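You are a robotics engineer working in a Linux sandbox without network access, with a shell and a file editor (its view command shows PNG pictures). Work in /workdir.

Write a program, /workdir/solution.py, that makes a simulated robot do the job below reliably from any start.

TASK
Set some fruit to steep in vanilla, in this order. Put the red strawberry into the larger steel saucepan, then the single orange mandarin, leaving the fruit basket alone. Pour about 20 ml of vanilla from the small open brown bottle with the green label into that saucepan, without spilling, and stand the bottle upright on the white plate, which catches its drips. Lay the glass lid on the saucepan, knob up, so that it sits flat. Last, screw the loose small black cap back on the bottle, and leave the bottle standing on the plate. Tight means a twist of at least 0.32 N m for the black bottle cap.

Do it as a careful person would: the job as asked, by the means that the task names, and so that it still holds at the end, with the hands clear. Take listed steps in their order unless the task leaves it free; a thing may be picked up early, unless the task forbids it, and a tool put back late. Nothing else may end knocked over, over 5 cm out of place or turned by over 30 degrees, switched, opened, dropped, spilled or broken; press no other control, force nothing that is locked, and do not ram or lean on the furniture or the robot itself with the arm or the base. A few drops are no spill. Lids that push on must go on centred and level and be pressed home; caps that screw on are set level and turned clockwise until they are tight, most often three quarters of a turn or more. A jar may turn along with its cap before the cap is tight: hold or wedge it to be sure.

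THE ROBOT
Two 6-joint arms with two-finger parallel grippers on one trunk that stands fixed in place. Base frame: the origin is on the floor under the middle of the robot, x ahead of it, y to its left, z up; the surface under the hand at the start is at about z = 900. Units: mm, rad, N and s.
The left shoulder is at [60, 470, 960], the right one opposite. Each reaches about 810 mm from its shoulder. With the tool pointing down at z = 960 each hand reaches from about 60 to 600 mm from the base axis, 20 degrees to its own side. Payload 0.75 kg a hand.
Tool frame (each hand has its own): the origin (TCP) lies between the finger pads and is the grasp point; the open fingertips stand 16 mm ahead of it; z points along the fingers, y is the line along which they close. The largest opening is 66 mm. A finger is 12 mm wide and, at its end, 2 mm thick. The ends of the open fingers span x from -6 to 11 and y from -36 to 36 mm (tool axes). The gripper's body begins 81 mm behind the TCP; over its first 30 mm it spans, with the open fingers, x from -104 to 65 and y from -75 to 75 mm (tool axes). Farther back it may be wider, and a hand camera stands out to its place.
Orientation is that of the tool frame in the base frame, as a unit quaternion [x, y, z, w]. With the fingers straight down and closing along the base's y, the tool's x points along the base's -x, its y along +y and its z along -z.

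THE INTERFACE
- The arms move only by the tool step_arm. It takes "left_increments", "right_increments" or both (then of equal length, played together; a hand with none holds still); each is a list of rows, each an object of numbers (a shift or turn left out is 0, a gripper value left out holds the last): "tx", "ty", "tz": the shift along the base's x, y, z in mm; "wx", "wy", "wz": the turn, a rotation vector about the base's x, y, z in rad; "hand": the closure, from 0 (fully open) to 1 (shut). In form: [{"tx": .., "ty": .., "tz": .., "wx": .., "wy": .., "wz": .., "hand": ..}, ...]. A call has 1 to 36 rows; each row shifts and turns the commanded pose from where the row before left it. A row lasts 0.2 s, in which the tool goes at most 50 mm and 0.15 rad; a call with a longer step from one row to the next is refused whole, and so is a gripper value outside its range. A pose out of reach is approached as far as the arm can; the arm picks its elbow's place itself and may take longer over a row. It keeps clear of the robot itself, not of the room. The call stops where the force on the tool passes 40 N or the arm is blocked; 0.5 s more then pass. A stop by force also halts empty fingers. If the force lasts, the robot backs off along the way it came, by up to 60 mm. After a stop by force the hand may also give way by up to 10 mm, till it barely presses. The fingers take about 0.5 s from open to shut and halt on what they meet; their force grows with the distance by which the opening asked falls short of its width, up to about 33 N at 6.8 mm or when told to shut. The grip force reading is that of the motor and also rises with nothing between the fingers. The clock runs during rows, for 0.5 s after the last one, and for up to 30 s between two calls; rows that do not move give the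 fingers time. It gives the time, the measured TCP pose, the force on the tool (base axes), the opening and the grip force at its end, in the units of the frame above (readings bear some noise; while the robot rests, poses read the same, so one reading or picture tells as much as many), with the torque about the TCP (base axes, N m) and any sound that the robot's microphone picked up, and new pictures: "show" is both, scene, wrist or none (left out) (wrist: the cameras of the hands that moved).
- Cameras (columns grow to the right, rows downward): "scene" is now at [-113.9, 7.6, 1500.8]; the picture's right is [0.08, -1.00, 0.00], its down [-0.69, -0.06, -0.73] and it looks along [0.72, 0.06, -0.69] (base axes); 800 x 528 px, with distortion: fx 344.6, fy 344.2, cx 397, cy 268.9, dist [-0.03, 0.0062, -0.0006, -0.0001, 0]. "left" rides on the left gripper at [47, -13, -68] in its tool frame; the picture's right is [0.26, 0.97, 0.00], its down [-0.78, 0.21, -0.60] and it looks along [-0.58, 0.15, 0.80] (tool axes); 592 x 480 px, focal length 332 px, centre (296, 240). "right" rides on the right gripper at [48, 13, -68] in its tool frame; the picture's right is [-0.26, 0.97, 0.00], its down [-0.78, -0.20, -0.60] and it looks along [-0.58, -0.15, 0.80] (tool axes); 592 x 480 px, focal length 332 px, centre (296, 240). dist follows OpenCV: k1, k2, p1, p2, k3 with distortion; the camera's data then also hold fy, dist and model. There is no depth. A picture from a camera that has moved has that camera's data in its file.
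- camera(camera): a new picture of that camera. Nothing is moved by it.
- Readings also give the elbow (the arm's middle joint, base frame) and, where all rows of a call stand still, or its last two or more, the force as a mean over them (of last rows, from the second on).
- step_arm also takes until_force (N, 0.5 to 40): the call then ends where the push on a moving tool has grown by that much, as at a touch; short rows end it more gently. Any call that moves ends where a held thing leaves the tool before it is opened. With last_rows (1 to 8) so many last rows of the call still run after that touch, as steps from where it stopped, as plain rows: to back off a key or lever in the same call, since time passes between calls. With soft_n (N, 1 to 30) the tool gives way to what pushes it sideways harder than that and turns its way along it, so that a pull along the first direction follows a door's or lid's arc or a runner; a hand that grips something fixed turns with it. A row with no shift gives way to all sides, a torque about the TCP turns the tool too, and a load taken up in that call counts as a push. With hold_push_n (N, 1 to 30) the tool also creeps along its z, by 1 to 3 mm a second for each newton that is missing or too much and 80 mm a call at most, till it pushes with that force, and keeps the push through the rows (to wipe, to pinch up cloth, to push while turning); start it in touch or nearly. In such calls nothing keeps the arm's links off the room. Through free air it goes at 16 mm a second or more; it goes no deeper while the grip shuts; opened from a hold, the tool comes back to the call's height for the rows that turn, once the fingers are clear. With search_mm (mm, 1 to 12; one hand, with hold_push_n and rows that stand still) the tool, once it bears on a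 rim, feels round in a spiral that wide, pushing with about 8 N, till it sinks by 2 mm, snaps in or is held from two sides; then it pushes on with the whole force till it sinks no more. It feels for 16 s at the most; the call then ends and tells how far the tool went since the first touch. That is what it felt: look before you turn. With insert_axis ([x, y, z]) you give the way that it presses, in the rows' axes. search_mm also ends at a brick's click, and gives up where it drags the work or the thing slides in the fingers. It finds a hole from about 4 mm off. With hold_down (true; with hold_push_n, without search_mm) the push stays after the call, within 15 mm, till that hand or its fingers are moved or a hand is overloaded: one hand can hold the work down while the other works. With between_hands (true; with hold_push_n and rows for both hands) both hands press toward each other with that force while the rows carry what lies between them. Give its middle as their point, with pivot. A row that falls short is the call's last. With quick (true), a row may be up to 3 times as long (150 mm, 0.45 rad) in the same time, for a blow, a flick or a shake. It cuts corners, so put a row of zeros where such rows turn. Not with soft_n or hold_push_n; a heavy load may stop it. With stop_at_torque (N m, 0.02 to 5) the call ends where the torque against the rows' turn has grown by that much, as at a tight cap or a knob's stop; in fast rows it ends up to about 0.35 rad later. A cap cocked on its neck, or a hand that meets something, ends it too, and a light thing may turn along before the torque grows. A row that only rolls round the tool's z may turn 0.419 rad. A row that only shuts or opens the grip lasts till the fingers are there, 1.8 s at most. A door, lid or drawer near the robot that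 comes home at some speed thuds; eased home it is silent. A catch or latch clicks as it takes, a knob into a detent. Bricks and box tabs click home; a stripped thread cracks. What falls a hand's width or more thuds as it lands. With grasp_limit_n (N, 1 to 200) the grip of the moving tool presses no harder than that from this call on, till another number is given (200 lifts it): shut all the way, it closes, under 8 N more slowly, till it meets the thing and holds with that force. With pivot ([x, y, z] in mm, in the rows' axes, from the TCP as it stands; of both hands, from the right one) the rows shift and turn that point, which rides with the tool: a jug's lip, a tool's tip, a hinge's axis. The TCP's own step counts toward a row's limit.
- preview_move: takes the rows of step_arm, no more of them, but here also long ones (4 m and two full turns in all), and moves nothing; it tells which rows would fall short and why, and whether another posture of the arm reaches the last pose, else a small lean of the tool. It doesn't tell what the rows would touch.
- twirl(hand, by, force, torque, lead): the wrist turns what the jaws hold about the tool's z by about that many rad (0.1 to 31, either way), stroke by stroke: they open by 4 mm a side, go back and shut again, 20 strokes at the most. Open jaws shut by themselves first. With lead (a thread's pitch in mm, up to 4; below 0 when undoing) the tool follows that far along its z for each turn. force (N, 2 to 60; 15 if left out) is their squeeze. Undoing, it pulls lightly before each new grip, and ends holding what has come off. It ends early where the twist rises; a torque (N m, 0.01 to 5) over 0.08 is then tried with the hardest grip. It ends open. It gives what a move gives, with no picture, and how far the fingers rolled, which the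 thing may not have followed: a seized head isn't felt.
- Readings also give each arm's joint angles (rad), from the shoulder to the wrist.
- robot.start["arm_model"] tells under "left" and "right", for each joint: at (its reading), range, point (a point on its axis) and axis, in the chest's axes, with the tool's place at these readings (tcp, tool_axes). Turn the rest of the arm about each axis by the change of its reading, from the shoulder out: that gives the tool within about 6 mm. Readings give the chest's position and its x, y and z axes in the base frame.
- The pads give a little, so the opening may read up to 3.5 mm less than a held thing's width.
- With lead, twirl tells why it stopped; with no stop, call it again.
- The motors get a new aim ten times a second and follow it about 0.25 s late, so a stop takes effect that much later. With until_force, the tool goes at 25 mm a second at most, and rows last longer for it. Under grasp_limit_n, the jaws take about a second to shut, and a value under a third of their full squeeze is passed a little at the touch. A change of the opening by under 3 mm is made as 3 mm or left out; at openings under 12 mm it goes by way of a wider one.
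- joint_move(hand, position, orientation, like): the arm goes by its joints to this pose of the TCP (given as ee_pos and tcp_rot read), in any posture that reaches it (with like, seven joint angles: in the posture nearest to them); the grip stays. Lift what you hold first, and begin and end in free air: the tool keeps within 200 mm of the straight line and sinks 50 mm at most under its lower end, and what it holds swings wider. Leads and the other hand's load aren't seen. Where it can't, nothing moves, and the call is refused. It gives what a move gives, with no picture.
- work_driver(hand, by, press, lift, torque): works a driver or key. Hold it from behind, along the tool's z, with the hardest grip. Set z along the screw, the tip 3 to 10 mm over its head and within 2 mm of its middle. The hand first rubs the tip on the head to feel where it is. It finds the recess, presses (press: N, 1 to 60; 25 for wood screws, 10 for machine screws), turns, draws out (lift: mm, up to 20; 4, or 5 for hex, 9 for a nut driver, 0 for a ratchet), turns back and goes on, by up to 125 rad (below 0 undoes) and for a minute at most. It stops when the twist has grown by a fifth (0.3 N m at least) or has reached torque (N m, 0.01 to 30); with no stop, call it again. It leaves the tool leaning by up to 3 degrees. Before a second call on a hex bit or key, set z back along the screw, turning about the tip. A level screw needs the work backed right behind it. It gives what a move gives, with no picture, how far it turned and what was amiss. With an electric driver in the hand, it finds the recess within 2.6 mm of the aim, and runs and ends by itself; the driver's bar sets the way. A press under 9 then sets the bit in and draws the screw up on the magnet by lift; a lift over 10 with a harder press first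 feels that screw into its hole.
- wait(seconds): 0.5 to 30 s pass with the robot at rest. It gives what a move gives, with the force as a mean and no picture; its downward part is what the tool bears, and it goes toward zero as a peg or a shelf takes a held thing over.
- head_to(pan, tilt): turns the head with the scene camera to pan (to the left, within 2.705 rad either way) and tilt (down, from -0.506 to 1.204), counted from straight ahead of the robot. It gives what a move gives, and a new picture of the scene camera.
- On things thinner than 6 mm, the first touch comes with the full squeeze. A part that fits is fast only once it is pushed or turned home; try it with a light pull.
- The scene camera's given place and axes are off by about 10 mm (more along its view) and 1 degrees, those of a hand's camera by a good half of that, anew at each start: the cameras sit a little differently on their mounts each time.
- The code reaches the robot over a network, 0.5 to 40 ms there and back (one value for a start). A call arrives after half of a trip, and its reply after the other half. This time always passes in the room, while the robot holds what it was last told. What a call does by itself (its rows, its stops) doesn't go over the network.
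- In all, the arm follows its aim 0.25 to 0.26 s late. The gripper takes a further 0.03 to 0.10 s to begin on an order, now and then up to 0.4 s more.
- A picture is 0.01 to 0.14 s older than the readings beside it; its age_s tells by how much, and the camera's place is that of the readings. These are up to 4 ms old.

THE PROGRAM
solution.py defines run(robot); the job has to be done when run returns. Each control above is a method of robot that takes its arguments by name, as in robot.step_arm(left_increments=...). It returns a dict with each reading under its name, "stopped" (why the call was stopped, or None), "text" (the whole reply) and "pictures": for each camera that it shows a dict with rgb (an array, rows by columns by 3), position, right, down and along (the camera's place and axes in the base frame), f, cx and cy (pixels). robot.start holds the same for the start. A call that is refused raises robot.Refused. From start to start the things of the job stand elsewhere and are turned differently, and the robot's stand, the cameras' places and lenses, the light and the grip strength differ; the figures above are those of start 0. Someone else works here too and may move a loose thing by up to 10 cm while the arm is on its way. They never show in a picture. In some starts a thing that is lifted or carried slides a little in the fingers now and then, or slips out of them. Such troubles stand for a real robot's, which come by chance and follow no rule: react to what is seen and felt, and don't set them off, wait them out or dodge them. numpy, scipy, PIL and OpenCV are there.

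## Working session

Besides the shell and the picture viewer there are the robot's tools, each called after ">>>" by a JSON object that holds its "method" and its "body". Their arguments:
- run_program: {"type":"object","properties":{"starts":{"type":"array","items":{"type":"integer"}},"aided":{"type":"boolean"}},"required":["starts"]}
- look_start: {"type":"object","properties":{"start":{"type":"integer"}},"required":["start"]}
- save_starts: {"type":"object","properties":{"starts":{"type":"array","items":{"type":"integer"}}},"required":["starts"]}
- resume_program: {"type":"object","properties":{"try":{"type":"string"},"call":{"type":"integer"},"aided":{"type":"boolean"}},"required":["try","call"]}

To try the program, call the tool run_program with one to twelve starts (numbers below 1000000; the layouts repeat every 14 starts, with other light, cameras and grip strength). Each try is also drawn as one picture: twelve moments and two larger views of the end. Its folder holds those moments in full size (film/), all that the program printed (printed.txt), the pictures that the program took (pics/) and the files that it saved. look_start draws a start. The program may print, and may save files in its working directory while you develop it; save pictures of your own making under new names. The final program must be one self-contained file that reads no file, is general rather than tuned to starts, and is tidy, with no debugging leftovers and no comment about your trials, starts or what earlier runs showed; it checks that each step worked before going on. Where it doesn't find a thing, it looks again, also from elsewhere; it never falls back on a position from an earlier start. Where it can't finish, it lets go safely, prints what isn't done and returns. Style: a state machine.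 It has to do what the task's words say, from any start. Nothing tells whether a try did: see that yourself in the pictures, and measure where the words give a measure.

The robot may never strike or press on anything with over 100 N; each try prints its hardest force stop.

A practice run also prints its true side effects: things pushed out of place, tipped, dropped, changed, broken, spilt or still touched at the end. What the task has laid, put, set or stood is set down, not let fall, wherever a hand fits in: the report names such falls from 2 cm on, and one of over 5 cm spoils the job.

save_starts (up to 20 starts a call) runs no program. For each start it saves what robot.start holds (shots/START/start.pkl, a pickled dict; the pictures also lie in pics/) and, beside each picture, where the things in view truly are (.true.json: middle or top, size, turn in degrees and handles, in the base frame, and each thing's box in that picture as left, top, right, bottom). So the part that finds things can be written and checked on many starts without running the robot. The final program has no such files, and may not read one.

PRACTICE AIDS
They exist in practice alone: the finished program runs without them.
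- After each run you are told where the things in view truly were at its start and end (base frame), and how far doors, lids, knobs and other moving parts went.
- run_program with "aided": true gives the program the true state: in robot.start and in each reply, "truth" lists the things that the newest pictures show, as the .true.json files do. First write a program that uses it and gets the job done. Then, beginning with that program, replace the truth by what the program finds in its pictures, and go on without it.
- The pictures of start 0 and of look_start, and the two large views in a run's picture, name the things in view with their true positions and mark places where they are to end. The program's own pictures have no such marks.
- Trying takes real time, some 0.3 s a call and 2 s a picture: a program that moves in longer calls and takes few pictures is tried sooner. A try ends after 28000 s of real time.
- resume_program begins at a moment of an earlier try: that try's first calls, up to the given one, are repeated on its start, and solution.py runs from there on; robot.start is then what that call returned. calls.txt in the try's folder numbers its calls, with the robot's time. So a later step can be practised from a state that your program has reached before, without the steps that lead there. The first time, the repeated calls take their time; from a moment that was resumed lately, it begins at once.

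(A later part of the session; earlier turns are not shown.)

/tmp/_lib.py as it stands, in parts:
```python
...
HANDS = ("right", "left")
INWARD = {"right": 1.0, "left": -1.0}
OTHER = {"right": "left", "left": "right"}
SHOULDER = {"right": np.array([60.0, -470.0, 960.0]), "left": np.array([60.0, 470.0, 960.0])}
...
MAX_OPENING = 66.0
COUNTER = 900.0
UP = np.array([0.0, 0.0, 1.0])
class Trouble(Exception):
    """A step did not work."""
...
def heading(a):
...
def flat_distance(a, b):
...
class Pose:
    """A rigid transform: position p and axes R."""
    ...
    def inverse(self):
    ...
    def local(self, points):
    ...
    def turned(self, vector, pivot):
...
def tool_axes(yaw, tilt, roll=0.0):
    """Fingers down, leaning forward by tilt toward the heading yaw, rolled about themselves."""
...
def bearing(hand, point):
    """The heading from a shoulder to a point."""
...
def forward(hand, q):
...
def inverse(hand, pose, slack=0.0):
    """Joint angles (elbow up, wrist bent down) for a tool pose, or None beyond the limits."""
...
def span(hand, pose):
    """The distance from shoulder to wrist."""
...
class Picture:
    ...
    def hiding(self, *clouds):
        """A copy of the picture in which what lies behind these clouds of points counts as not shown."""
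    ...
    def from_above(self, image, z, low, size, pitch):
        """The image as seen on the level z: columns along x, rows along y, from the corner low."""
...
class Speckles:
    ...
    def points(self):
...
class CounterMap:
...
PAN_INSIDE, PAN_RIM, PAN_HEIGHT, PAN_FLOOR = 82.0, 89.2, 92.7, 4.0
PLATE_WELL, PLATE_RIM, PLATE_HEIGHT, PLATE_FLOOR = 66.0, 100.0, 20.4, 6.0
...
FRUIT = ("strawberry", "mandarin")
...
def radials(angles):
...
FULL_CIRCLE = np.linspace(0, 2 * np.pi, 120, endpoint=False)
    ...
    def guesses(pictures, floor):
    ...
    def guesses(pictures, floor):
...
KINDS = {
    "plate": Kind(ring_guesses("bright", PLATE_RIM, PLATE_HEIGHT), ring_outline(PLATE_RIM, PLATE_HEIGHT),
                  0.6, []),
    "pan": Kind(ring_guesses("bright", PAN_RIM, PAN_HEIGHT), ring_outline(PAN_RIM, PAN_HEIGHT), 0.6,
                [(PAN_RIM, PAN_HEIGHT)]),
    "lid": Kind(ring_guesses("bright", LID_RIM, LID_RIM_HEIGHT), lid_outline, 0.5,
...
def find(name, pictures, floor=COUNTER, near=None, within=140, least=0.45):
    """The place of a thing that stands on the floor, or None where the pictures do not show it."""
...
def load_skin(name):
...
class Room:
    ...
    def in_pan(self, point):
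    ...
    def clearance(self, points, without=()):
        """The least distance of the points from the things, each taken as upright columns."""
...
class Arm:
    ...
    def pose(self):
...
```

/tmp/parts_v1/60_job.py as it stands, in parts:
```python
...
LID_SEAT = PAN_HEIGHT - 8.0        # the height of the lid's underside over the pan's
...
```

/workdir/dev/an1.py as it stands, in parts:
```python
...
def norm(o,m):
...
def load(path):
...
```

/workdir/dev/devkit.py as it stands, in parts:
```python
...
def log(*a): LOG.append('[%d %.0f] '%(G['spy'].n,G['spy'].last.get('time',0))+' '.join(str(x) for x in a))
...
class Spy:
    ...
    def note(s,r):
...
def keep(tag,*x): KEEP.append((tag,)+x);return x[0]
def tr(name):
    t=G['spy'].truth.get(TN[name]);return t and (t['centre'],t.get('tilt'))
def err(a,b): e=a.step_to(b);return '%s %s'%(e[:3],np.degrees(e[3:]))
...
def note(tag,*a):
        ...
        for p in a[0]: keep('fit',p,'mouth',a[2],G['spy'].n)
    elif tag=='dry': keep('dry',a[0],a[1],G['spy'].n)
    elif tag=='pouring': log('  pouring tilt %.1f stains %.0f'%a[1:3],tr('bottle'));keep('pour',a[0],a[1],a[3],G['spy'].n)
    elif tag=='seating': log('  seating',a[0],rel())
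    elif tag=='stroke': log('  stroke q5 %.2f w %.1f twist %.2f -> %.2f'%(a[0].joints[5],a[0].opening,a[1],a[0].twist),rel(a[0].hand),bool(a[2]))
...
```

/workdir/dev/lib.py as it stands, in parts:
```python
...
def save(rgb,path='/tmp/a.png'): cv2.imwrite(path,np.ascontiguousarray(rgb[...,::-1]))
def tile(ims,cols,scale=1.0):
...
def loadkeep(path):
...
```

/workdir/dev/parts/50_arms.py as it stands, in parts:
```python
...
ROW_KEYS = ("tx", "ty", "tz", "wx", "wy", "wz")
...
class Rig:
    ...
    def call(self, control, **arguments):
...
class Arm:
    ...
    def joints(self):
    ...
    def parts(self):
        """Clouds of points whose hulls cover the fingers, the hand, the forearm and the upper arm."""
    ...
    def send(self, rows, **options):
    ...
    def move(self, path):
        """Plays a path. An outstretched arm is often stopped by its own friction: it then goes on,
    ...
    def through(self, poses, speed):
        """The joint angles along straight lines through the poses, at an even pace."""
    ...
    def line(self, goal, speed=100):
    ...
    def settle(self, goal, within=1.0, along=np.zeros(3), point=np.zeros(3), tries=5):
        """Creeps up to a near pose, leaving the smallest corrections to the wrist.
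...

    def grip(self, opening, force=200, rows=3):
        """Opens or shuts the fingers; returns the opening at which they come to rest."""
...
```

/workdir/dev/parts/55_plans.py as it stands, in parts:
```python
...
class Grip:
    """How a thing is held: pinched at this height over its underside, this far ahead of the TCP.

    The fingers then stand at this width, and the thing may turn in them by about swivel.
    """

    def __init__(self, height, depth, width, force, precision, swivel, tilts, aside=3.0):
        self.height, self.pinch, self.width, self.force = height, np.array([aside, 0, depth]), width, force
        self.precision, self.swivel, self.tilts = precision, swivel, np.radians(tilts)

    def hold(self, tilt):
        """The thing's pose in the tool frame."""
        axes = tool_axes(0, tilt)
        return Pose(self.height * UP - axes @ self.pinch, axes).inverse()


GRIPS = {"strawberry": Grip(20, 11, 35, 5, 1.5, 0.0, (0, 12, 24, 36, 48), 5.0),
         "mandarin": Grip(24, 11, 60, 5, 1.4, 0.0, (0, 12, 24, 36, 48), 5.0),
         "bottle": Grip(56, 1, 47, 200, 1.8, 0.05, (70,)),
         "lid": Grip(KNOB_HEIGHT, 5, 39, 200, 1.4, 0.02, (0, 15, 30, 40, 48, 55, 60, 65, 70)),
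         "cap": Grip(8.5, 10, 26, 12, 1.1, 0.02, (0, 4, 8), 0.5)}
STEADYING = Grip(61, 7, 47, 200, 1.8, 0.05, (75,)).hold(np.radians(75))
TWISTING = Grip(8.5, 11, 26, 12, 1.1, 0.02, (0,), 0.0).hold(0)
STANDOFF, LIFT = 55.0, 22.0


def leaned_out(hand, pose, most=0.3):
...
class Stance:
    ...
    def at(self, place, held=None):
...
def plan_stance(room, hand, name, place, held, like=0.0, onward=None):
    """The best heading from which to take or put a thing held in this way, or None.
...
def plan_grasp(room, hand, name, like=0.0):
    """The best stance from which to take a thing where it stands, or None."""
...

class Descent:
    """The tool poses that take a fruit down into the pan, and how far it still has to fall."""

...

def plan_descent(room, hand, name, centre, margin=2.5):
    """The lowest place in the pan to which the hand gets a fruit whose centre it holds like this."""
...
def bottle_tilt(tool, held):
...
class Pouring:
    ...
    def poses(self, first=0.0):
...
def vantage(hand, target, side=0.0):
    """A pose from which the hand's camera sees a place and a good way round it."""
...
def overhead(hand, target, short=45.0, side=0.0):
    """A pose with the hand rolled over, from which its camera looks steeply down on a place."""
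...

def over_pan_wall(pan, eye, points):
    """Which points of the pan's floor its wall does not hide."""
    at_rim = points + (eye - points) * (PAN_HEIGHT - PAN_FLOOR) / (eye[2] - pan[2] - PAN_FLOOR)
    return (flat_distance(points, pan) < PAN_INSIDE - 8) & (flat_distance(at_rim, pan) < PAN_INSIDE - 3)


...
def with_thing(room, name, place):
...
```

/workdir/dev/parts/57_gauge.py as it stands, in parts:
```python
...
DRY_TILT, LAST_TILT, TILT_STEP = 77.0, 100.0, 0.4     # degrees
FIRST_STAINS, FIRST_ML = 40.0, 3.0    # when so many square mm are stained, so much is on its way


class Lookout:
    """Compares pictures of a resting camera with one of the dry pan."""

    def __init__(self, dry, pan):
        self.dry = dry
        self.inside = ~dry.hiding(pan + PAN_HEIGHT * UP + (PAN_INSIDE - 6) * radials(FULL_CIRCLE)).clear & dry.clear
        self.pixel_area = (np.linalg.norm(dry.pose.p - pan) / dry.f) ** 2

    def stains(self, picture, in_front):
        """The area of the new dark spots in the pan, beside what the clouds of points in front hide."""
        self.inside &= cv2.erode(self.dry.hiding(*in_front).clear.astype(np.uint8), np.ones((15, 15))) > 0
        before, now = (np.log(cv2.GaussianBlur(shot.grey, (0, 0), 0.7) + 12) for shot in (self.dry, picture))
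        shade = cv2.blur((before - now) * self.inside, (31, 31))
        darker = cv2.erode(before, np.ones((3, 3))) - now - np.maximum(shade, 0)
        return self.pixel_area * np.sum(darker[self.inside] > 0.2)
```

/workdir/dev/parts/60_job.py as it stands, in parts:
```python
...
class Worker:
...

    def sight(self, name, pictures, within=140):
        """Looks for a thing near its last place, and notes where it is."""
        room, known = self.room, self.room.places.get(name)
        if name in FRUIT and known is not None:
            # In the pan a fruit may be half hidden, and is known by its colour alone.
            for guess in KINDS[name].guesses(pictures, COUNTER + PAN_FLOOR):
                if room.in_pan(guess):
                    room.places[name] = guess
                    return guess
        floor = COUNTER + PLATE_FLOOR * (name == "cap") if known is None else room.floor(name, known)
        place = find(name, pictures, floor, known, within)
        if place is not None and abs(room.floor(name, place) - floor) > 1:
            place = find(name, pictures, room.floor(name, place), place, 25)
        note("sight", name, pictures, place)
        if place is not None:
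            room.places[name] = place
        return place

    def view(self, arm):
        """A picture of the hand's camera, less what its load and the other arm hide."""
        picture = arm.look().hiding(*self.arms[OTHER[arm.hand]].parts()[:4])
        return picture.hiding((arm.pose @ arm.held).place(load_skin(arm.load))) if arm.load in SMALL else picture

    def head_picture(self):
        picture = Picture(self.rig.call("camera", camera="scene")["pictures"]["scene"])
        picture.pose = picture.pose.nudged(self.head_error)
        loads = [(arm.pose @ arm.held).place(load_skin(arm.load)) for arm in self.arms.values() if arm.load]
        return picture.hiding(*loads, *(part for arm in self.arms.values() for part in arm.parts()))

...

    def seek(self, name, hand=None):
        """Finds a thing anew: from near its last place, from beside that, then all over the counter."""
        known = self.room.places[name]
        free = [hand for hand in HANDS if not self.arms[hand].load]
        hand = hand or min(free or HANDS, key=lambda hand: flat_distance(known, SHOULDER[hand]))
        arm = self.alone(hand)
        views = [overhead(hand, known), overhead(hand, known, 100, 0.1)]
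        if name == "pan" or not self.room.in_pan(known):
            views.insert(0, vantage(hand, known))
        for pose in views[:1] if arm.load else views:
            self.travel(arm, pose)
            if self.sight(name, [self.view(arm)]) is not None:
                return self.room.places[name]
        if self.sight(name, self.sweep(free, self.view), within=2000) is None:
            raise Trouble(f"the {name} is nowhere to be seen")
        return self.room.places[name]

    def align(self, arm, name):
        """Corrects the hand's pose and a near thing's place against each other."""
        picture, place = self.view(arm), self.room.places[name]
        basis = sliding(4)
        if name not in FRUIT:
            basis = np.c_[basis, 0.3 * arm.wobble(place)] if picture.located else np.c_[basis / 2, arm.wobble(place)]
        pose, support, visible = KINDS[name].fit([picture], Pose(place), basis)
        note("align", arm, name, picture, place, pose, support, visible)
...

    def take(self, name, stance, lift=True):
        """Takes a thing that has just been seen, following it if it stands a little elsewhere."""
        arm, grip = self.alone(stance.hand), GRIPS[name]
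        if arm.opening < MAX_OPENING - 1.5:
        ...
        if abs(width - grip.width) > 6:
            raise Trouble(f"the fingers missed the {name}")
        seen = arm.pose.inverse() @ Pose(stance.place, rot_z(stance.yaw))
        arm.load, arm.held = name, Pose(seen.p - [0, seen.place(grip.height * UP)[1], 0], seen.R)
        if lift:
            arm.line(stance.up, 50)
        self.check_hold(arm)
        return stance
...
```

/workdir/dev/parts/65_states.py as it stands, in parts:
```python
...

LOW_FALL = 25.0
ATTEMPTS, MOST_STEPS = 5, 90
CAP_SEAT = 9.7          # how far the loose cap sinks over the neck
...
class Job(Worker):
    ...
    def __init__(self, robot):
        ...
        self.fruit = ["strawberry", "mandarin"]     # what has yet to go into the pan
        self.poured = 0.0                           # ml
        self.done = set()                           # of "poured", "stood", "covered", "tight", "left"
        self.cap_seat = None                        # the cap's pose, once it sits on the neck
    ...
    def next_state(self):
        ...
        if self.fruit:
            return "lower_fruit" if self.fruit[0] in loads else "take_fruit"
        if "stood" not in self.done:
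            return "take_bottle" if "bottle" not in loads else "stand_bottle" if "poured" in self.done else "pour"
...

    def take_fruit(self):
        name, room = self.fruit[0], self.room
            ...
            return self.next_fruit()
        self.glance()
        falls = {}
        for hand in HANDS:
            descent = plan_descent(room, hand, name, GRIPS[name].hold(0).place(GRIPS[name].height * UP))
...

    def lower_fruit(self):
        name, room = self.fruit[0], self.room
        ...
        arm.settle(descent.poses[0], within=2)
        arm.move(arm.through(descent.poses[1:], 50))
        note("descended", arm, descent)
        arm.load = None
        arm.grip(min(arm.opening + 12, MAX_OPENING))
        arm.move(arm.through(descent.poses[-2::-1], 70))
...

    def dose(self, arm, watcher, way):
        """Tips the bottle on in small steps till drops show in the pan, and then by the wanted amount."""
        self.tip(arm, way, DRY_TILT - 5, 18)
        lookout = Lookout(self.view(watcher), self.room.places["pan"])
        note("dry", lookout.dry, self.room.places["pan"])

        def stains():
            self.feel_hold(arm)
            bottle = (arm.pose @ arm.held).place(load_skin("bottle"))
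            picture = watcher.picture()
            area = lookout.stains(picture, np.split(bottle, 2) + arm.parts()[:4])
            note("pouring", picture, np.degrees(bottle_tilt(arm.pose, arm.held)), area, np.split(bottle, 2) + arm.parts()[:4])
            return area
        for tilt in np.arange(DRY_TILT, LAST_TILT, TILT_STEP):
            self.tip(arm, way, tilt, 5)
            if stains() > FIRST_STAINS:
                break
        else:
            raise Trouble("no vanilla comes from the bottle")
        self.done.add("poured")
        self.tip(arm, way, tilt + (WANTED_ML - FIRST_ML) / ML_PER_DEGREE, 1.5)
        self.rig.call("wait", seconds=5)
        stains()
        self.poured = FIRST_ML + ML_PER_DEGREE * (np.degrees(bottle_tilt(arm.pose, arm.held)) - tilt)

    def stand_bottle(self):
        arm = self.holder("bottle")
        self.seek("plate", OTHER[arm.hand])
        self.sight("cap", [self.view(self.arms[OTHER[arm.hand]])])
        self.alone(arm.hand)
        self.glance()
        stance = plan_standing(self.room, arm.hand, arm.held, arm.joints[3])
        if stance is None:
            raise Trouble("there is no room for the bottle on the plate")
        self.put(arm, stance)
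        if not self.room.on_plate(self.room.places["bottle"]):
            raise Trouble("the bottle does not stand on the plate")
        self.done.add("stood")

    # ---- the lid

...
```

View /workdir/start0/pics/000_scene.png

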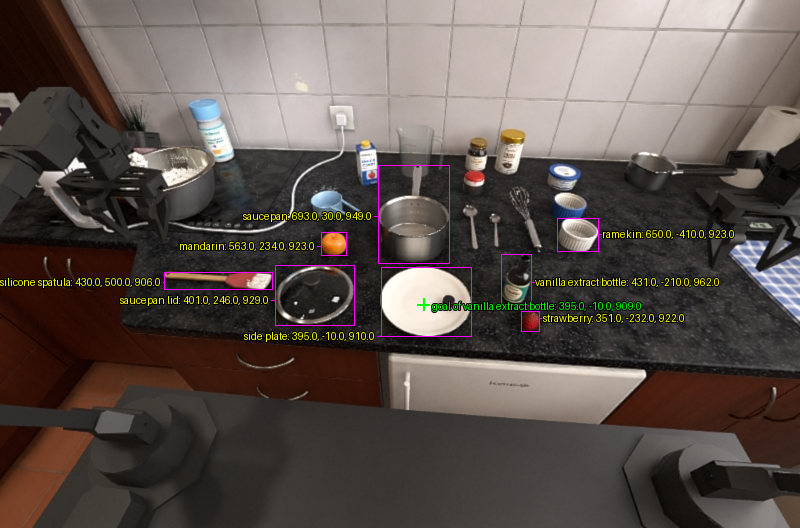

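```bash
cd /workdir/dev; echo $PYTHONPATH; python t23.py; python - <<'E'
import json,glob
for s in (7,8,9):
    f=glob.glob('/workdir/shots/%d/pics/*scene*.true.json'%s)[0]
    d=json.load(open(f))
    d=d if isinstance(d,list) else d.get('things',d)
    print(s,[(t['name'],t['centre'],t['size'],t.get('yaw')) for t in d if t['name'] in('saucepan',) or t['name'] not in ('side plate','saucepan lid','strawberry','mandarin','vanilla extract bottle','black bottle cap')])
E
```

```text
600 [3, 3]; 640 [3, 3]; 660 [3, 6]; 670 [10, 11]; 680 [16, 17]; 690 [23, 21]; 705 [33, 34]; 720 [40, 38]; 
0 [610.  30.] r 743 gaps {'plat': 2, 'mand': 117, 'bott': 151, 'lid': 128} l 704 gaps {'plat': 11, 'mand': 65, 'bott': 194, 'lid': 87}
1 [631. 138.]  l 661 gaps {'plat': 54, 'mand': 28, 'bott': 228, 'lid': 90}
2 [610. 230.]  l 600 gaps {'plat': 3, 'mand': 72, 'bott': 232, 'lid': 43}
3 [610.  30.] r 743 gaps {'plat': 2, 'mand': 63, 'bott': 72, 'lid': 140} l 704 gaps {'plat': 11, 'mand': 12, 'bott': 119, 'lid': 102}
4 [610.  30.] r 743 gaps {'plat': 2, 'mand': 82, 'bott': 104, 'lid': 110} l 704 gaps {'plat': 11, 'mand': 30, 'bott': 153, 'lid': 66}
5 [610.  30.] r 743 gaps {'plat': 24, 'mand': 111, 'bott': 176, 'lid': 128} l 704 gaps {'plat': 32, 'mand': 59, 'bott': 223, 'lid': 89}
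6 [610.  80.]  l 674 gaps {'plat': 42, 'mand': 99, 'bott': 214, 'lid': 84}
7 [615.  16.] r 738 gaps {'plat': 24, 'mand': 142, 'bott': 218, 'lid': 128} l 717 gaps {'plat': 31, 'mand': 91, 'bott': 266, 'lid': 88}
8 [610. -20.] r 711 gaps {'plat': 33, 'mand': 56, 'bott': 183, 'lid': 140} l 737 gaps {'plat': 56, 'mand': 4, 'bott': 235, 'lid': 101}
9 [610. -20.] r 711 gaps {'plat': 1, 'mand': 153, 'bott': 58, 'lid': 143} l 737 gaps {'plat': 13, 'mand': 101, 'bott': 109, 'lid': 108}
10 [610.  30.] r 743 gaps {'plat': 2, 'mand': 71, 'bott': 100, 'lid': 137} l 704 gaps {'plat': 11, 'mand': 19, 'bott': 150, 'lid': 101}
11 [609.  91.]  l 667 gaps {'plat': 45, 'mand': 38, 'bott': 188, 'lid': 80}
12 [610.  30.] r 743 gaps {'plat': 25, 'mand': 87, 'bott': 127, 'lid': 141} l 704 gaps {'plat': 31, 'mand': 36, 'bott': 174, 'lid': 103}
13 [610.  80.]  l 674 gaps {'plat': 4, 'mand': 59, 'bott': 170, 'lid': 86}
7 [('saucepan', [698.0, 15.0, 949.0], [344.0, 178.0, 97.0], -1.0), ('silicone spatula', [430.0, 500.0, 906.0], [266.0, 54.0, 13.0], -90.0)]
8 [('saucepan', [693.0, -20.0, 949.0], [344.0, 178.0, 97.0], 0.0), ('silicone spatula', [430.0, 450.0, 906.0], [266.0, 54.0, 13.0], -90.0)]Traceback (most recent call last):
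  File "<stdin>", line 6, in <module>
KeyError: 'size'
```

```bash
cd /workdir/dev; cat > t24.py <<'E'
from lib import *
ims=[]
for r in ('028_start8','028_start9','028_start7'):
    K=[k[1] for k in loadkeep('/workdir/runs/%s/keep.pkl'%r) if k[0]=='survey']
    low=np.array([250.,-400]);size=(440,530);acc=np.zeros((530,440,3));best=np.full((530,440),np.inf)
    rows,cols=np.indices((530,440));pts=np.stack([cols*1.5+low[0],rows*1.5+low[1],np.full(rows.shape,900.)],-1)
    for p in K:
        im=p.from_above(p.rgb,900,low,size,1.5);v=p.from_above(p.clear.astype(np.float32),900,low,size,1.5)>0.99
        d=np.where(v&(p.pose.local(pts)[...,2]>10),flat_distance(pts,p.pose.p),np.inf);m=d<best;acc[m]=im[m];best=np.minimum(best,d)
    im=(255*(acc/255)**0.7).astype(np.uint8)
    c=(np.array([614,-20 if r[-1]!='7' else 16])-low)/1.5
    cv2.circle(im,tuple(int(v) for v in c),56,(255,0,255),1)
    ims.append(np.ascontiguousarray(im.transpose(1,0,2)[::-1,::-1]))
save(tile(ims,3,0.9))
E
python t24.py
```

```text
(no output)
```

View /tmp/a.png

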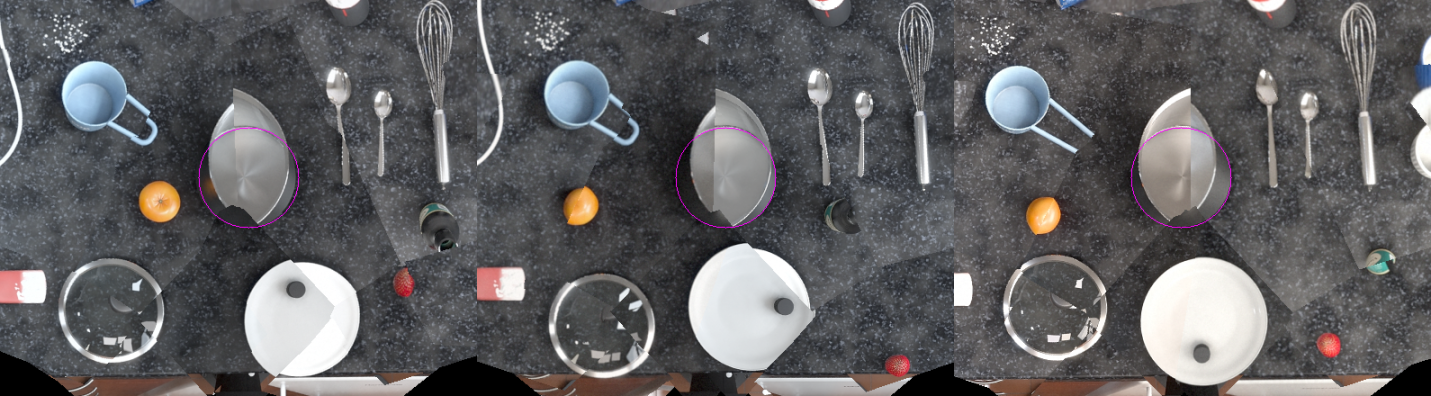

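```bash
cd /workdir/dev; for s in 0 7 8; do ./lg.sh 028_start$s pour 60 | grep pouring | tail -6; echo; done
cat > /tmp/ed.py <<'E'
from sub import *
sub('55_plans.py',
('''    The fingers then stand at this width, and the thing may turn in them by about swivel.
    """

    def __init__(self, height, depth, width, force, precision, swivel, tilts, aside=3.0):
        self.height, self.pinch, self.width, self.force = height, np.array([aside, 0, depth]), width, force
        self.precision, self.swivel, self.tilts = precision, swivel, np.radians(tilts)

    def hold(self, tilt):
        """The thing's pose in the tool frame."""
        axes = tool_axes(0, tilt)
        return Pose(self.height * UP - axes @ self.pinch, axes).inverse()
''','''    The fingers then stand at this width, and the thing may turn in them by about swivel. One with
    a rim of some radius is pinched there, by a hand that is rolled a quarter turn.
    """

    def __init__(self, height, depth, width, force, precision, swivel, tilts, aside=3.0, rim=0.0):
        self.height, self.pinch, self.width, self.force = height, np.array([aside, 0, depth]), width, force
        self.precision, self.swivel, self.tilts, self.rim = precision, swivel, np.radians(tilts), rim

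    def hold(self, tilt):
        """The thing's pose in the tool frame."""
        axes = tool_axes(0, tilt, np.pi / 2 if self.rim else 0)
        return Pose([-self.rim, 0, self.height] - axes @ self.pinch, axes).inverse()
'''),
('''         "cap": Grip(8.5, 10, 26, 12, 1.1, 0.02, (0, 4, 8), 0.5)}''','''         "cap": Grip(8.5, 10, 26, 12, 1.1, 0.02, (0, 4, 8), 0.5),
         "pan": Grip(PAN_HEIGHT - 1, 8, 7, 20, 1.5, 0.0, (30, 40, 50), rim=(PAN_INSIDE + PAN_RIM) / 2)}'''),
('''STANDOFF, LIFT = 55.0, 22.0
''','''STANDOFF, LIFT = 55.0, 22.0
PAN_IN_REACH = 662.0    # up to this far from a shoulder, the hand gets down to the pan's floor
'''),
('''class Descent:''','''def plan_drawing(room, most):
    """The hand that draws the pan nearer, by so much at most, and the place to draw it to; or None."""
    pan, goal = room.places["pan"], None
    hand = min(HANDS, key=lambda hand: flat_distance(pan, SHOULDER[hand]))
    for distance in np.arange(10, min(flat_distance(pan, SHOULDER[hand]) - PAN_IN_REACH, most) + 1, 2):
        spot = pan - distance * heading(bearing(hand, pan))
        if (flat_distance(spot, room.places["plate"]) < PAN_RIM + PLATE_RIM + 2
                or room.clearance(spot[None] + UP, ["pan", *filter(lambda name: room.in_pan(room.places[name]), FRUIT)])
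                < PAN_RIM + 15):
            break
        goal = hand, spot
    return goal


class Descent:'''),
('margin=2.5','margin=4.0'),
('''def over_pan_wall(pan, eye, points):
    """Which points of the pan's floor its wall does not hide."""
    at_rim = points + (eye - points) * (PAN_HEIGHT - PAN_FLOOR) / (eye[2] - pan[2] - PAN_FLOOR)
    return (flat_distance(points, pan) < PAN_INSIDE - 8) & (flat_distance(at_rim, pan) < PAN_INSIDE - 3)
''','''def over_pan_wall(pan, eye, points):
    """Which points lie in the pan and are seen through its opening."""
    share = (pan[2] + PAN_HEIGHT - points[..., 2:]) / np.maximum(eye[2] - points[..., 2:], 1)
    return np.maximum(flat_distance(points, pan), flat_distance(points + share * (eye - points), pan)) < PAN_INSIDE - 3
'''))

between('60_job.py','    def sight(self','    def view(self','''    def sight(self, name, pictures, within=140):
        """Looks for a thing near its last place, and notes where it is."""
        known = self.room.places.get(name)
        ways = [lambda: self.by_outline(name, pictures, known, within)]
        if name in FRUIT and known is not None:
            ways.insert(0 if self.room.in_pan(known) else 1, lambda: self.by_colour_in_pan(name, pictures))
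        place = next((place for place in (way() for way in ways) if place is not None), None)
        note("sight", name, pictures, place)
        if place is not None:
            self.room.places[name] = place
        return place

    def by_outline(self, name, pictures, known, within):
        floor = COUNTER + PLATE_FLOOR * (name == "cap") if known is None else self.room.floor(name, known)
        place = find(name, pictures, floor, known, within)
        if place is not None and abs(self.room.floor(name, place) - floor) > 1:
            return find(name, pictures, self.room.floor(name, place), place, 25)
        return place

    def by_colour_in_pan(self, name, pictures):
        """In the pan a fruit may be half hidden; outside it, the steel may mirror it."""
        for picture in pictures:
            for guess in KINDS[name].guesses([picture], COUNTER + PAN_FLOOR):
                if over_pan_wall(self.room.places["pan"], picture.pose.p, guess + GRIPS[name].height * UP):
                    return guess
        return None

''')
between('60_job.py','    def seek(self','    def align(self','''    def seek(self, name, hand=None):
        """Finds a thing anew: from near its last place, from beside that, then all over the counter."""
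        known = self.room.places[name]
        free = [hand for hand in HANDS if not self.arms[hand].load]
        hand = hand or min(free, key=lambda hand: flat_distance(known, SHOULDER[hand]))
        arm = self.alone(hand)
        views = [overhead(hand, known), overhead(hand, known, 100, 0.1)]
        if name == "pan" or not self.room.in_pan(known):
            views.insert(0, vantage(hand, known))
        for pose in views:
            self.travel(arm, pose)
            if self.sight(name, [self.view(arm)]) is not None:
                return self.room.places[name]
        if self.sight(name, self.sweep(free, self.view), within=2000) is None:
            raise Trouble(f"the {name} is nowhere to be seen")
        return self.room.places[name]

    def seek_past(self, arm, name):
        """Swings a loaded arm aside, so that the other one can look for the thing."""
        self.travel(arm, arm.pose.turned((0.2 * INWARD[arm.hand] - arm.joints[0]) * UP, SHOULDER[arm.hand]))
        self.seek(name, OTHER[arm.hand])
        self.alone(arm.hand)

''')
sub('60_job.py',('arm.grip(min(arm.opening + 12, MAX_OPENING))','arm.grip(min(arm.opening + 24, MAX_OPENING))'),
('''    def take(self, name, stance, lift=True):
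        """Takes a thing that has just been seen, following it if it stands a little elsewhere."""
''','''    def pinch(self, name, stance):
        """Shuts the fingers on a thing that has just been seen, following it if it stands a little elsewhere."""
'''),
('''            raise Trouble(f"the fingers missed the {name}")
''','''            raise Trouble(f"the fingers missed the {name}")
        return stance

    def take(self, name, stance, lift=True):
        arm, grip, stance = self.arms[stance.hand], GRIPS[name], self.pinch(name, stance)
'''))

sub('50_arms.py',('''    def grip(self, opening''','''    def roll(self, angle, rows=1):
        """Turns the wrist on from its last command, which small steps follow most evenly."""
        step = angle / rows * forward(self.hand, self.joints - self.offset).R[:, 2]
        self.send([dict(zip(ROW_KEYS[3:], map(float, step)))] * rows + [{}])

    def grip(self, opening'''))

between('57_gauge.py','FIRST_STAINS, FIRST_ML',None,'''FIRST_STAINS, FIRST_ML = 40.0, 3.0    # when so many square mm are stained, so much is on its way
SURE_STAINS, WET_STAINS = 200.0, 500.0


class Lookout:
    """Compares pictures of a resting camera with some of the dry pan."""

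    def __init__(self, dry_pictures, pan):
        self.dry = dry_pictures[0]
        self.before = np.min([self.lightness(picture) for picture in dry_pictures], 0)
        opening = pan + PAN_HEIGHT * UP + (PAN_INSIDE - 6) * radials(FULL_CIRCLE)
        self.inside = self.dry.clear & ~self.dry.hiding(opening).clear
        self.pixel_area = (np.linalg.norm(self.dry.pose.p - pan) / self.dry.f) ** 2

    @staticmethod
    def lightness(picture):
        return np.log(cv2.GaussianBlur(picture.grey, (0, 0), 0.7) + 12)

    def stains(self, picture, in_front):
        """The area of the new dark spots in the pan, beside what the clouds of points in front hide."""
        self.inside &= cv2.erode(self.dry.hiding(*in_front).clear.astype(np.uint8), np.ones((15, 15))) > 0
        now = self.lightness(picture)
        shade = cv2.blur((self.before - now) * self.inside, (31, 31))
        darker = cv2.erode(self.before, np.ones((3, 3))) - now - np.maximum(shade, 0)
        return self.pixel_area * np.sum(darker[self.inside] > 0.2)
''')

sub('65_states.py',
('''LOW_FALL = 25.0
''','''LOW_FALL = 20.0
MOST_DRAWN = 40.0       # how far the pan may be moved
'''),
('''        self.poured = 0.0                           # ml
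''','''        self.drawn = 0.0                            # how far the pan has been drawn nearer
        self.onset = None                           # the bottle's tilt at which the vanilla began to run
        self.poured = 0.0                           # ml
'''),
('''            return "lower_fruit" if self.fruit[0] in loads else "take_fruit"
''','''            if self.fruit[0] in loads:
                return "lower_fruit"
            far = self.failures.get("draw_pan", 0) < 3 and plan_drawing(self.room, MOST_DRAWN - self.drawn)
            return "draw_pan" if far else "take_fruit"
'''),
('''    def take_fruit(self):''','''    def draw_pan(self):
        """Draws the pan a little nearer by its rim, so that the hand gets down into it."""
        room = self.room
        pan = self.seek("pan")
        self.glance()
        drawing = plan_drawing(room, MOST_DRAWN - self.drawn)
        if drawing is None:
            return
        hand, goal = drawing
        stances = (plan_stance(room, hand, "pan", pan, GRIPS["pan"].hold(tilt), onward=goal)
                   for tilt in GRIPS["pan"].tilts)
        stance = next(filter(None, stances), None)
        if stance is None:
            raise Trouble("the pan's rim is out of reach")
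        stance = self.pinch("pan", stance)
        self.drawn += flat_distance(pan, goal)
        self.arms[hand].line(stance.at(goal).down, 25)
        note("drew", self.arms[hand], stance.at(goal))
        room.places["pan"] = goal
        self.let_go(self.arms[hand])
        short = flat_distance(pan, goal) - flat_distance(pan, self.seek("pan", hand))
        self.drawn -= short
        if short > 10:
            raise Trouble("the pan has not followed the hand")

    def take_fruit(self):'''),
)
between('65_states.py','    def lower_fruit(self)','        arm.move(arm.through(descent.poses[1:], 50))','''    def review_pan(self, arm, state):
        """Glances at the pan before the arm takes its load there; after a failure, looks more closely."""
        if self.failures.get(state):
            self.seek_past(arm, "pan")
        self.glance()
        return self.room.places["pan"]

    def lower_fruit(self):
        name, room = self.fruit[0], self.room
        arm = self.holder(name)
        self.review_pan(arm, "lower_fruit")
        centre = arm.held.place(GRIPS[name].height * UP)
        for _ in range(2):
            descent = plan_descent(room, arm.hand, name, centre)
            if descent is None:
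                raise Trouble("the pan is out of reach")
            self.travel(arm, descent.poses[0])
            self.feel_hold(arm)
            pan = room.places["pan"]
            if flat_distance(self.align(arm, "pan"), pan) < 1.5:
                break
        arm.settle(descent.poses[0], within=2)
''')
sub('65_states.py',('''        self.glance()
        pan = room.places["pan"]
        pouring =''','''        pan = self.review_pan(arm, "pour")
        pouring ='''),
('''        self.glance()
        stance = plan_stance(with_thing(room, "pan", None), arm.hand, "lid", room.places["pan"] + LID_SEAT * UP,
                             arm.held, arm.joints[3])''','''        seat = self.review_pan(arm, "lay_lid") + LID_SEAT * UP
        stance = plan_stance(with_thing(room, "pan", None), arm.hand, "lid", seat, arm.held, arm.joints[3])'''))
between('65_states.py','    def dose(self','    def stand_bottle','''    def dose(self, arm, watcher, way):
        """Tips the bottle on in small steps till drops show in the pan, and then by the wanted amount."""
        def tilt():
            return np.degrees(bottle_tilt(arm.pose, arm.held))

        def stains():
            self.feel_hold(arm)
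            bottle = (arm.pose @ arm.held).place(load_skin("bottle"))
            picture = watcher.picture()
            area = lookout.stains(picture, np.split(bottle, 2) + arm.parts()[:4])
            note("pouring", picture, tilt(), area, np.split(bottle, 2) + arm.parts()[:4])
            return area

        self.tip(arm, way, DRY_TILT - 5, 18)
        dry = [self.view(watcher)]
        for _ in range(2):
            arm.roll(way * np.radians(DRY_TILT - tilt()) * len(dry) / 2, 3)
            dry.append(watcher.picture())
        lookout, seen = Lookout(dry, self.room.places["pan"]), []
        note("dry", dry, self.room.places["pan"])
        while self.onset is None:
            if tilt() > LAST_TILT or len(seen) > 2 * (LAST_TILT - DRY_TILT) / TILT_STEP:
                raise Trouble("no vanilla comes from the bottle")
            arm.roll(way * np.radians(TILT_STEP))
            seen.append((tilt(), stains()))
            if seen[-1][1] > SURE_STAINS:
                self.onset = next(angle for angle, area in seen[-4:] if area > FIRST_STAINS)
        last = self.onset + (WANTED_ML - FIRST_ML) / ML_PER_DEGREE
        for _ in range(8):
            if tilt() > last - 0.15:
                break
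            arm.roll(way * np.radians(max(0.8 * (last - tilt()), 0.2)), int(3 * (last - tilt())) + 1)
        self.rig.call("wait", seconds=4)
        if seen and stains() < WET_STAINS:
            self.onset = None
            raise Trouble("too little vanilla shows in the pan")
        self.poured = FIRST_ML + ML_PER_DEGREE * (tilt() - self.onset)
        self.done.add("poured")

''')
E
python -c "
import sys;sys.path.insert(0,'/workdir/dev');exec(open('/tmp/ed.py').read())"
python - <<'E'
s=open('/workdir/dev/devkit.py').read()
s=s.replace("""    elif tag=='dry': keep('dry',a[0],a[1],G['spy'].n)""","""    elif tag=='dry':
        for p in a[0]: keep('dry',p,a[1],G['spy'].n)
    elif tag=='drew': log('  drew w%.1f'%a[0].opening,err(a[0].pose,a[1].down))""")
s=s.replace("return t and (t['centre'],t.get('tilt'))","return t and (t['centre'],t.get('tilt'))+((t.get('yaw'),) if name=='pan' else ())")
open('/workdir/dev/devkit.py','w').write(s)
E
cat > t25.py <<'E'
from lib import *
from t8 import rooms,tl
for k,r in rooms():
    for n in r.places: r.places[n][0]+=3
    d=plan_drawing(r,40);o=''
    if d:
        h,g=d;s=next(filter(None,(plan_stance(r,h,'pan',r.places['pan'],GRIPS['pan'].hold(t),onward=g) for t in GRIPS['pan'].tilts)),None)
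        o='%s %.0f tilt %s turn %.2f span %.0f'%(h,flat_distance(g,r.places['pan']),tl(s.down),s.yaw-bearing(h,g),span(h,s.up));r.places['pan']=g
    f=[]
    for n in FRUIT:
        for h in HANDS:
            t=time.time();D=plan_descent(r,h,n,GRIPS[n].hold(0).place(GRIPS[n].height*UP));g=plan_grasp(r,h,n);f.append('%s%s %s/%s'%(n[0],h[0],D and '%.0f@%d'%(D.fall,tl(D.poses[-1])),g and '%.1f'%g.cost))
        r.places[n]=r.places['pan']+[-25,20,4]
    print(k,o,*f,'%.1f'%(time.time()-t))
E
python t25.py
```

```text
[164 242]   pouring tilt 81.5 stains 6 ([551.0, 55.0, 1058.0
[166 243]   pouring tilt 82.4 stains 6 ([551.0, 55.0, 1058.0
[168 244]   pouring tilt 82.3 stains 6 ([551.0, 55.0, 1058.0
[170 245]   pouring tilt 83.6 stains 5 ([551.0, 55.0, 1058.0
[172 246]   pouring tilt 83.4 stains 60 ([551.0, 56.0, 1058.
[175 255]   pouring tilt 86.7 stains 3394 ([550.0, 56.0, 105

[218 308]   pouring tilt 83.8 stains 2 ([564.0, 56.0, 1079.0
[220 309]   pouring tilt 84.1 stains 3 ([564.0, 56.0, 1080.0
[222 310]   pouring tilt 84.4 stains 5 ([564.0, 56.0, 1079.0
[224 311]   pouring tilt 85.1 stains 2 ([564.0, 55.0, 1079.0
[226 312]   pouring tilt 85.6 stains 121 ([564.0, 55.0, 1079
[229 321]   pouring tilt 88.6 stains 2987 ([563.0, 55.0, 108

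[134 188]   pouring tilt 83.2 stains 0 ([573.0, 15.0, 1078.0
[136 189]   pouring tilt 84.0 stains 0 ([573.0, 15.0, 1078.0
[138 190]   pouring tilt 84.2 stains 0 ([572.0, 15.0, 1079.0
[140 191]   pouring tilt 84.2 stains 4 ([572.0, 15.0, 1079.0
[142 192]   pouring tilt 85.6 stains 69 ([573.0, 15.0, 1079.
[145 200]   pouring tilt 87.9 stains 2402 ([572.0, 15.0, 108

0 left 40 tilt 30 turn 0.00 span 568 sr 50@42/0.0 sl 11@42/None mr 52@42/None ml 11@38/0.4 0.2
1  sr None/0.0 sl 12@34/2.0 mr None/None ml 9@36/0.4 0.2
2  sr None/0.7 sl 3@3/0.3 mr None/None ml 3@16/0.1 0.1
3 left 28 tilt 30 turn 0.00 span 568 sr 51@43/0.0 sl 21@42/None mr 52@42/None ml 19@43/0.8 0.2
4 left 40 tilt 30 turn 0.00 span 568 sr 50@42/0.1 sl 11@42/2.1 mr 52@42/None ml 11@38/0.8 0.2
5 left 40 tilt 30 turn 0.00 span 568 sr 50@42/0.0 sl 11@42/2.3 mr 52@42/None ml 11@38/0.5 0.2
6 left 14 tilt 30 turn 0.00 span 540 sr 63@51/0.0 sl 11@42/None mr 60@51/None ml 9@36/0.2 0.1
7 left 40 tilt 30 turn 0.00 span 579 sr 46@42/0.0 sl 21@42/None mr 50@39/None ml 19@43/0.4 0.2
8 right 40 tilt 30 turn -0.00 span 573 sr 17@39/0.0 sl 46@42/None mr 13@39/None ml 62@52/0.9 0.2
9 right 32 tilt 30 turn 0.00 span 573 sr 21@42/0.0 sl 46@42/None mr 19@43/None ml 53@48/0.5 0.2
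10 left 38 tilt 30 turn -0.00 span 568 sr 51@43/0.0 sl 13@43/None mr 52@42/None ml 13@39/0.8 0.2
11  sr 66@52/0.0 sl 17@39/1.8 mr 67@56/None ml 13@39/0.4 0.2
12 left 40 tilt 30 turn 0.00 span 568 sr 50@42/0.4 sl 11@42/None mr 52@42/None ml 11@38/0.6 0.2
13 left 14 tilt 30 turn 0.00 span 540 sr 63@51/0.0 sl 11@42/None mr 60@51/None ml 9@36/0.4 0.2
```

>>> {"method": "run_program", "body": {"starts": [9,3], "aided": true}}

```text
start 9: the program ran to its end; ended at 215 s after 126 calls; force stops 0; side effects: mandarin was let fall 3 cm into its place; picture: runs/029_start9/film.png
truly, at the start (base frame, mm): strawberry middle [294.0, -306.0, 922.0], turned -5.0 degrees; saucepan middle [693.0, -20.0, 949.0], turned 0.0 degrees; mandarin middle [563.0, 222.0, 923.0], turned 162.0 degrees; vanilla extract bottle middle [545.0, -209.0, 962.0], turned -132.0 degrees; side plate middle [395.0, -60.0, 910.0], turned -90.0 degrees; saucepan lid middle [362.0, 186.0, 929.0], turned -171.0 degrees; silicone spatula middle [430.0, 450.0, 906.0], turned -90.0 degrees; ramekin middle [650.0, -460.0, 923.0], turned -90.0 degrees; hob power key middle [644.0, 455.0, 903.0], slid to -0.0 (shut 0.0, open 2.0); hob plus key middle [644.0, 492.0, 903.0], slid to -0.0 (shut 0.0, open 2.0); hob minus key middle [644.0, 520.0, 903.0], slid to -0.0 (shut 0.0, open 2.0); back right ring key middle [644.0, 557.0, 903.0], slid to -0.0 (shut 0.0, open 2.0); front right ring key middle [644.0, 583.0, 903.0], slid to -0.0 (shut 0.0, open 2.0); black bottle cap middle [395.0, -112.0, 914.0], turned -90.0 degrees; back left ring key middle [644.0, 609.0, 903.0], slid to -0.0 (shut 0.0, open 2.0)
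truly, at the end (base frame, mm): strawberry middle [638.0, -3.0, 927.0], turned 0.0 degrees; saucepan middle [667.0, -23.0, 949.0], turned 6.0 degrees; mandarin middle [589.0, -27.0, 928.0], turned 110.0 degrees; vanilla extract bottle middle [545.0, -209.0, 962.0], turned -132.0 degrees; side plate middle [395.0, -60.0, 910.0], turned -90.0 degrees; saucepan lid middle [362.0, 186.0, 929.0], turned -171.0 degrees; silicone spatula middle [430.0, 450.0, 906.0], turned -90.0 degrees; black bottle cap middle [395.0, -112.0, 914.0], turned -90.0 degrees; spoon middle [690.0, -185.0, 909.0], turned 2.0 degrees; teaspoon middle [680.0, -250.0, 907.0], turned -4.0 degrees; whisk middle [730.0, -340.0, 927.0], turned 3.0 degrees; measuring cup middle [704.0, 203.0, 928.0], turned -125.0 degrees; dial middle [890.0, -200.0, 948.0], turned to 0.0 degrees (shut 0.0, open 355.0); kitchen timer middle [890.0, -200.0, 917.0], turned -90.0 degrees; top baking drawer middle [495.0, 315.0, 756.0], slid to 0.0 (shut 0.0, open 380.0)
truly, parts that move: hob power key slides from 0 (shut) to 2 (open) mm: -0 at the start, -0 to -0 on the way, -0 at the end; hob plus key slides from 0 (shut) to 2 (open) mm: -0 at the start, -0 to -0 on the way, -0 at the end; hob minus key slides from 0 (shut) to 2 (open) mm: -0 at the start, -0 to -0 on the way, -0 at the end; back right ring key slides from 0 (shut) to 2 (open) mm: -0 at the start, -0 to -0 on the way, -0 at the end; front right ring key slides from 0 (shut) to 2 (open) mm: -0 at the start, -0 to -0 on the way, -0 at the end; back left ring key slides from 0 (shut) to 2 (open) mm: -0 at the start, -0 to -0 on the way, -0 at the end; top baking drawer slides from 0 (shut) to 380 (open) mm: 0 at the start, 0 to 0 on the way, 0 at the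 end; dial turns from 0 (shut) to 355 (open) degrees: 0 at the start, 0 to 0 on the way, 0 at the end
sim 215 s, real 240 s

start 3: the program ran to its end; ended at 266 s after 172 calls; force stops 26, the hardest at 40 N; side effects: strawberry was dropped, not set down; strawberry was let fall 8 cm into its place; mandarin was let fall 5 cm into its place; picture: runs/029_start3/film.png
truly, at the start (base frame, mm): strawberry middle [320.0, -243.0, 922.0], turned -131.0 degrees; saucepan middle [693.0, 30.0, 949.0], turned 0.0 degrees; mandarin middle [566.0, 181.0, 923.0], turned 89.0 degrees; vanilla extract bottle middle [500.0, -159.0, 962.0], turned 170.0 degrees; side plate middle [395.0, -10.0, 910.0], turned -90.0 degrees; saucepan lid middle [371.0, 237.0, 929.0], turned 81.0 degrees; silicone spatula middle [430.0, 500.0, 906.0], turned -90.0 degrees; ramekin middle [650.0, -410.0, 923.0], turned -90.0 degrees; hob power key middle [644.0, 505.0, 903.0], slid to -0.0 (shut 0.0, open 2.0); hob plus key middle [644.0, 542.0, 903.0], slid to -0.0 (shut 0.0, open 2.0); hob minus key middle [644.0, 570.0, 903.0], slid to -0.0 (shut 0.0, open 2.0)
truly, at the end (base frame, mm): strawberry middle [654.0, -22.0, 921.0], turned 117.0 degrees; saucepan middle [745.0, 27.0, 949.0], turned -1.0 degrees; mandarin middle [648.0, 48.0, 928.0], turned 98.0 degrees; vanilla extract bottle middle [500.0, -159.0, 962.0], turned 170.0 degrees; side plate middle [395.0, -10.0, 910.0], turned -90.0 degrees; saucepan lid middle [371.0, 237.0, 929.0], turned 81.0 degrees; measuring cup middle [704.0, 253.0, 928.0], turned -125.0 degrees; silicone spatula middle [430.0, 500.0, 906.0], turned -90.0 degrees; ramekin middle [650.0, -410.0, 923.0], turned -90.0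 degrees; black bottle cap middle [395.0, -62.0, 914.0], turned -90.0 degrees; hob power key middle [644.0, 505.0, 903.0], slid to -0.0 (shut 0.0, open 2.0); lid middle [930.0, 200.0, 1031.0], turned -65.0 degrees; top baking drawer middle [495.0, 365.0, 756.0], slid to 0.0 (shut 0.0, open 380.0); whisk middle [730.0, -290.0, 927.0], turned 3.0 degrees; hob plus key middle [644.0, 542.0, 903.0], slid to -0.0 (shut 0.0, open 2.0)
truly, parts that move: hob power key slides from 0 (shut) to 2 (open) mm: -0 at the start, -0 to -0 on the way, -0 at the end; hob plus key slides from 0 (shut) to 2 (open) mm: -0 at the start, -0 to -0 on the way, -0 at the end; hob minus key slides from 0 (shut) to 2 (open) mm: -0 at the start, -0 to -0 on the way, -0 at the end; back right ring key slides from 0 (shut) to 2 (open) mm: -0 at the start, -0 to -0 on the way, -0 at the end; top baking drawer slides from 0 (shut) to 380 (open) mm: 0 at the start, 0 to 0 on the way, 0 at the end; front right ring key slides from 0 (shut) to 2 (open) mm: -0 at the start, -0 to -0 on the way, -0 at the end; dial turns from 0 (shut) to 355 (open) degrees: 0 at the start, 0 to 0 on the way, 0 at the end; back left ring key slides from 0 (shut) to 2 (open) mm: -0 at the start, -0 to -0 on the way, -0 at the end
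draw_pan: the pan is not where it was
draw_pan: the left arm was stopped: stopped in row 10 (left hand): the force on the tool passed its limit at 40 N (the readings are from after the stop); the commanded pose is now the measured one
lower_fruit: the left arm was stopped: stopped in row 4 (left hand): the force on the tool passed its limit at 40 N (the readings are from after the stop); the commanded pose is now the measured one
sim 266 s, real 287 s
```

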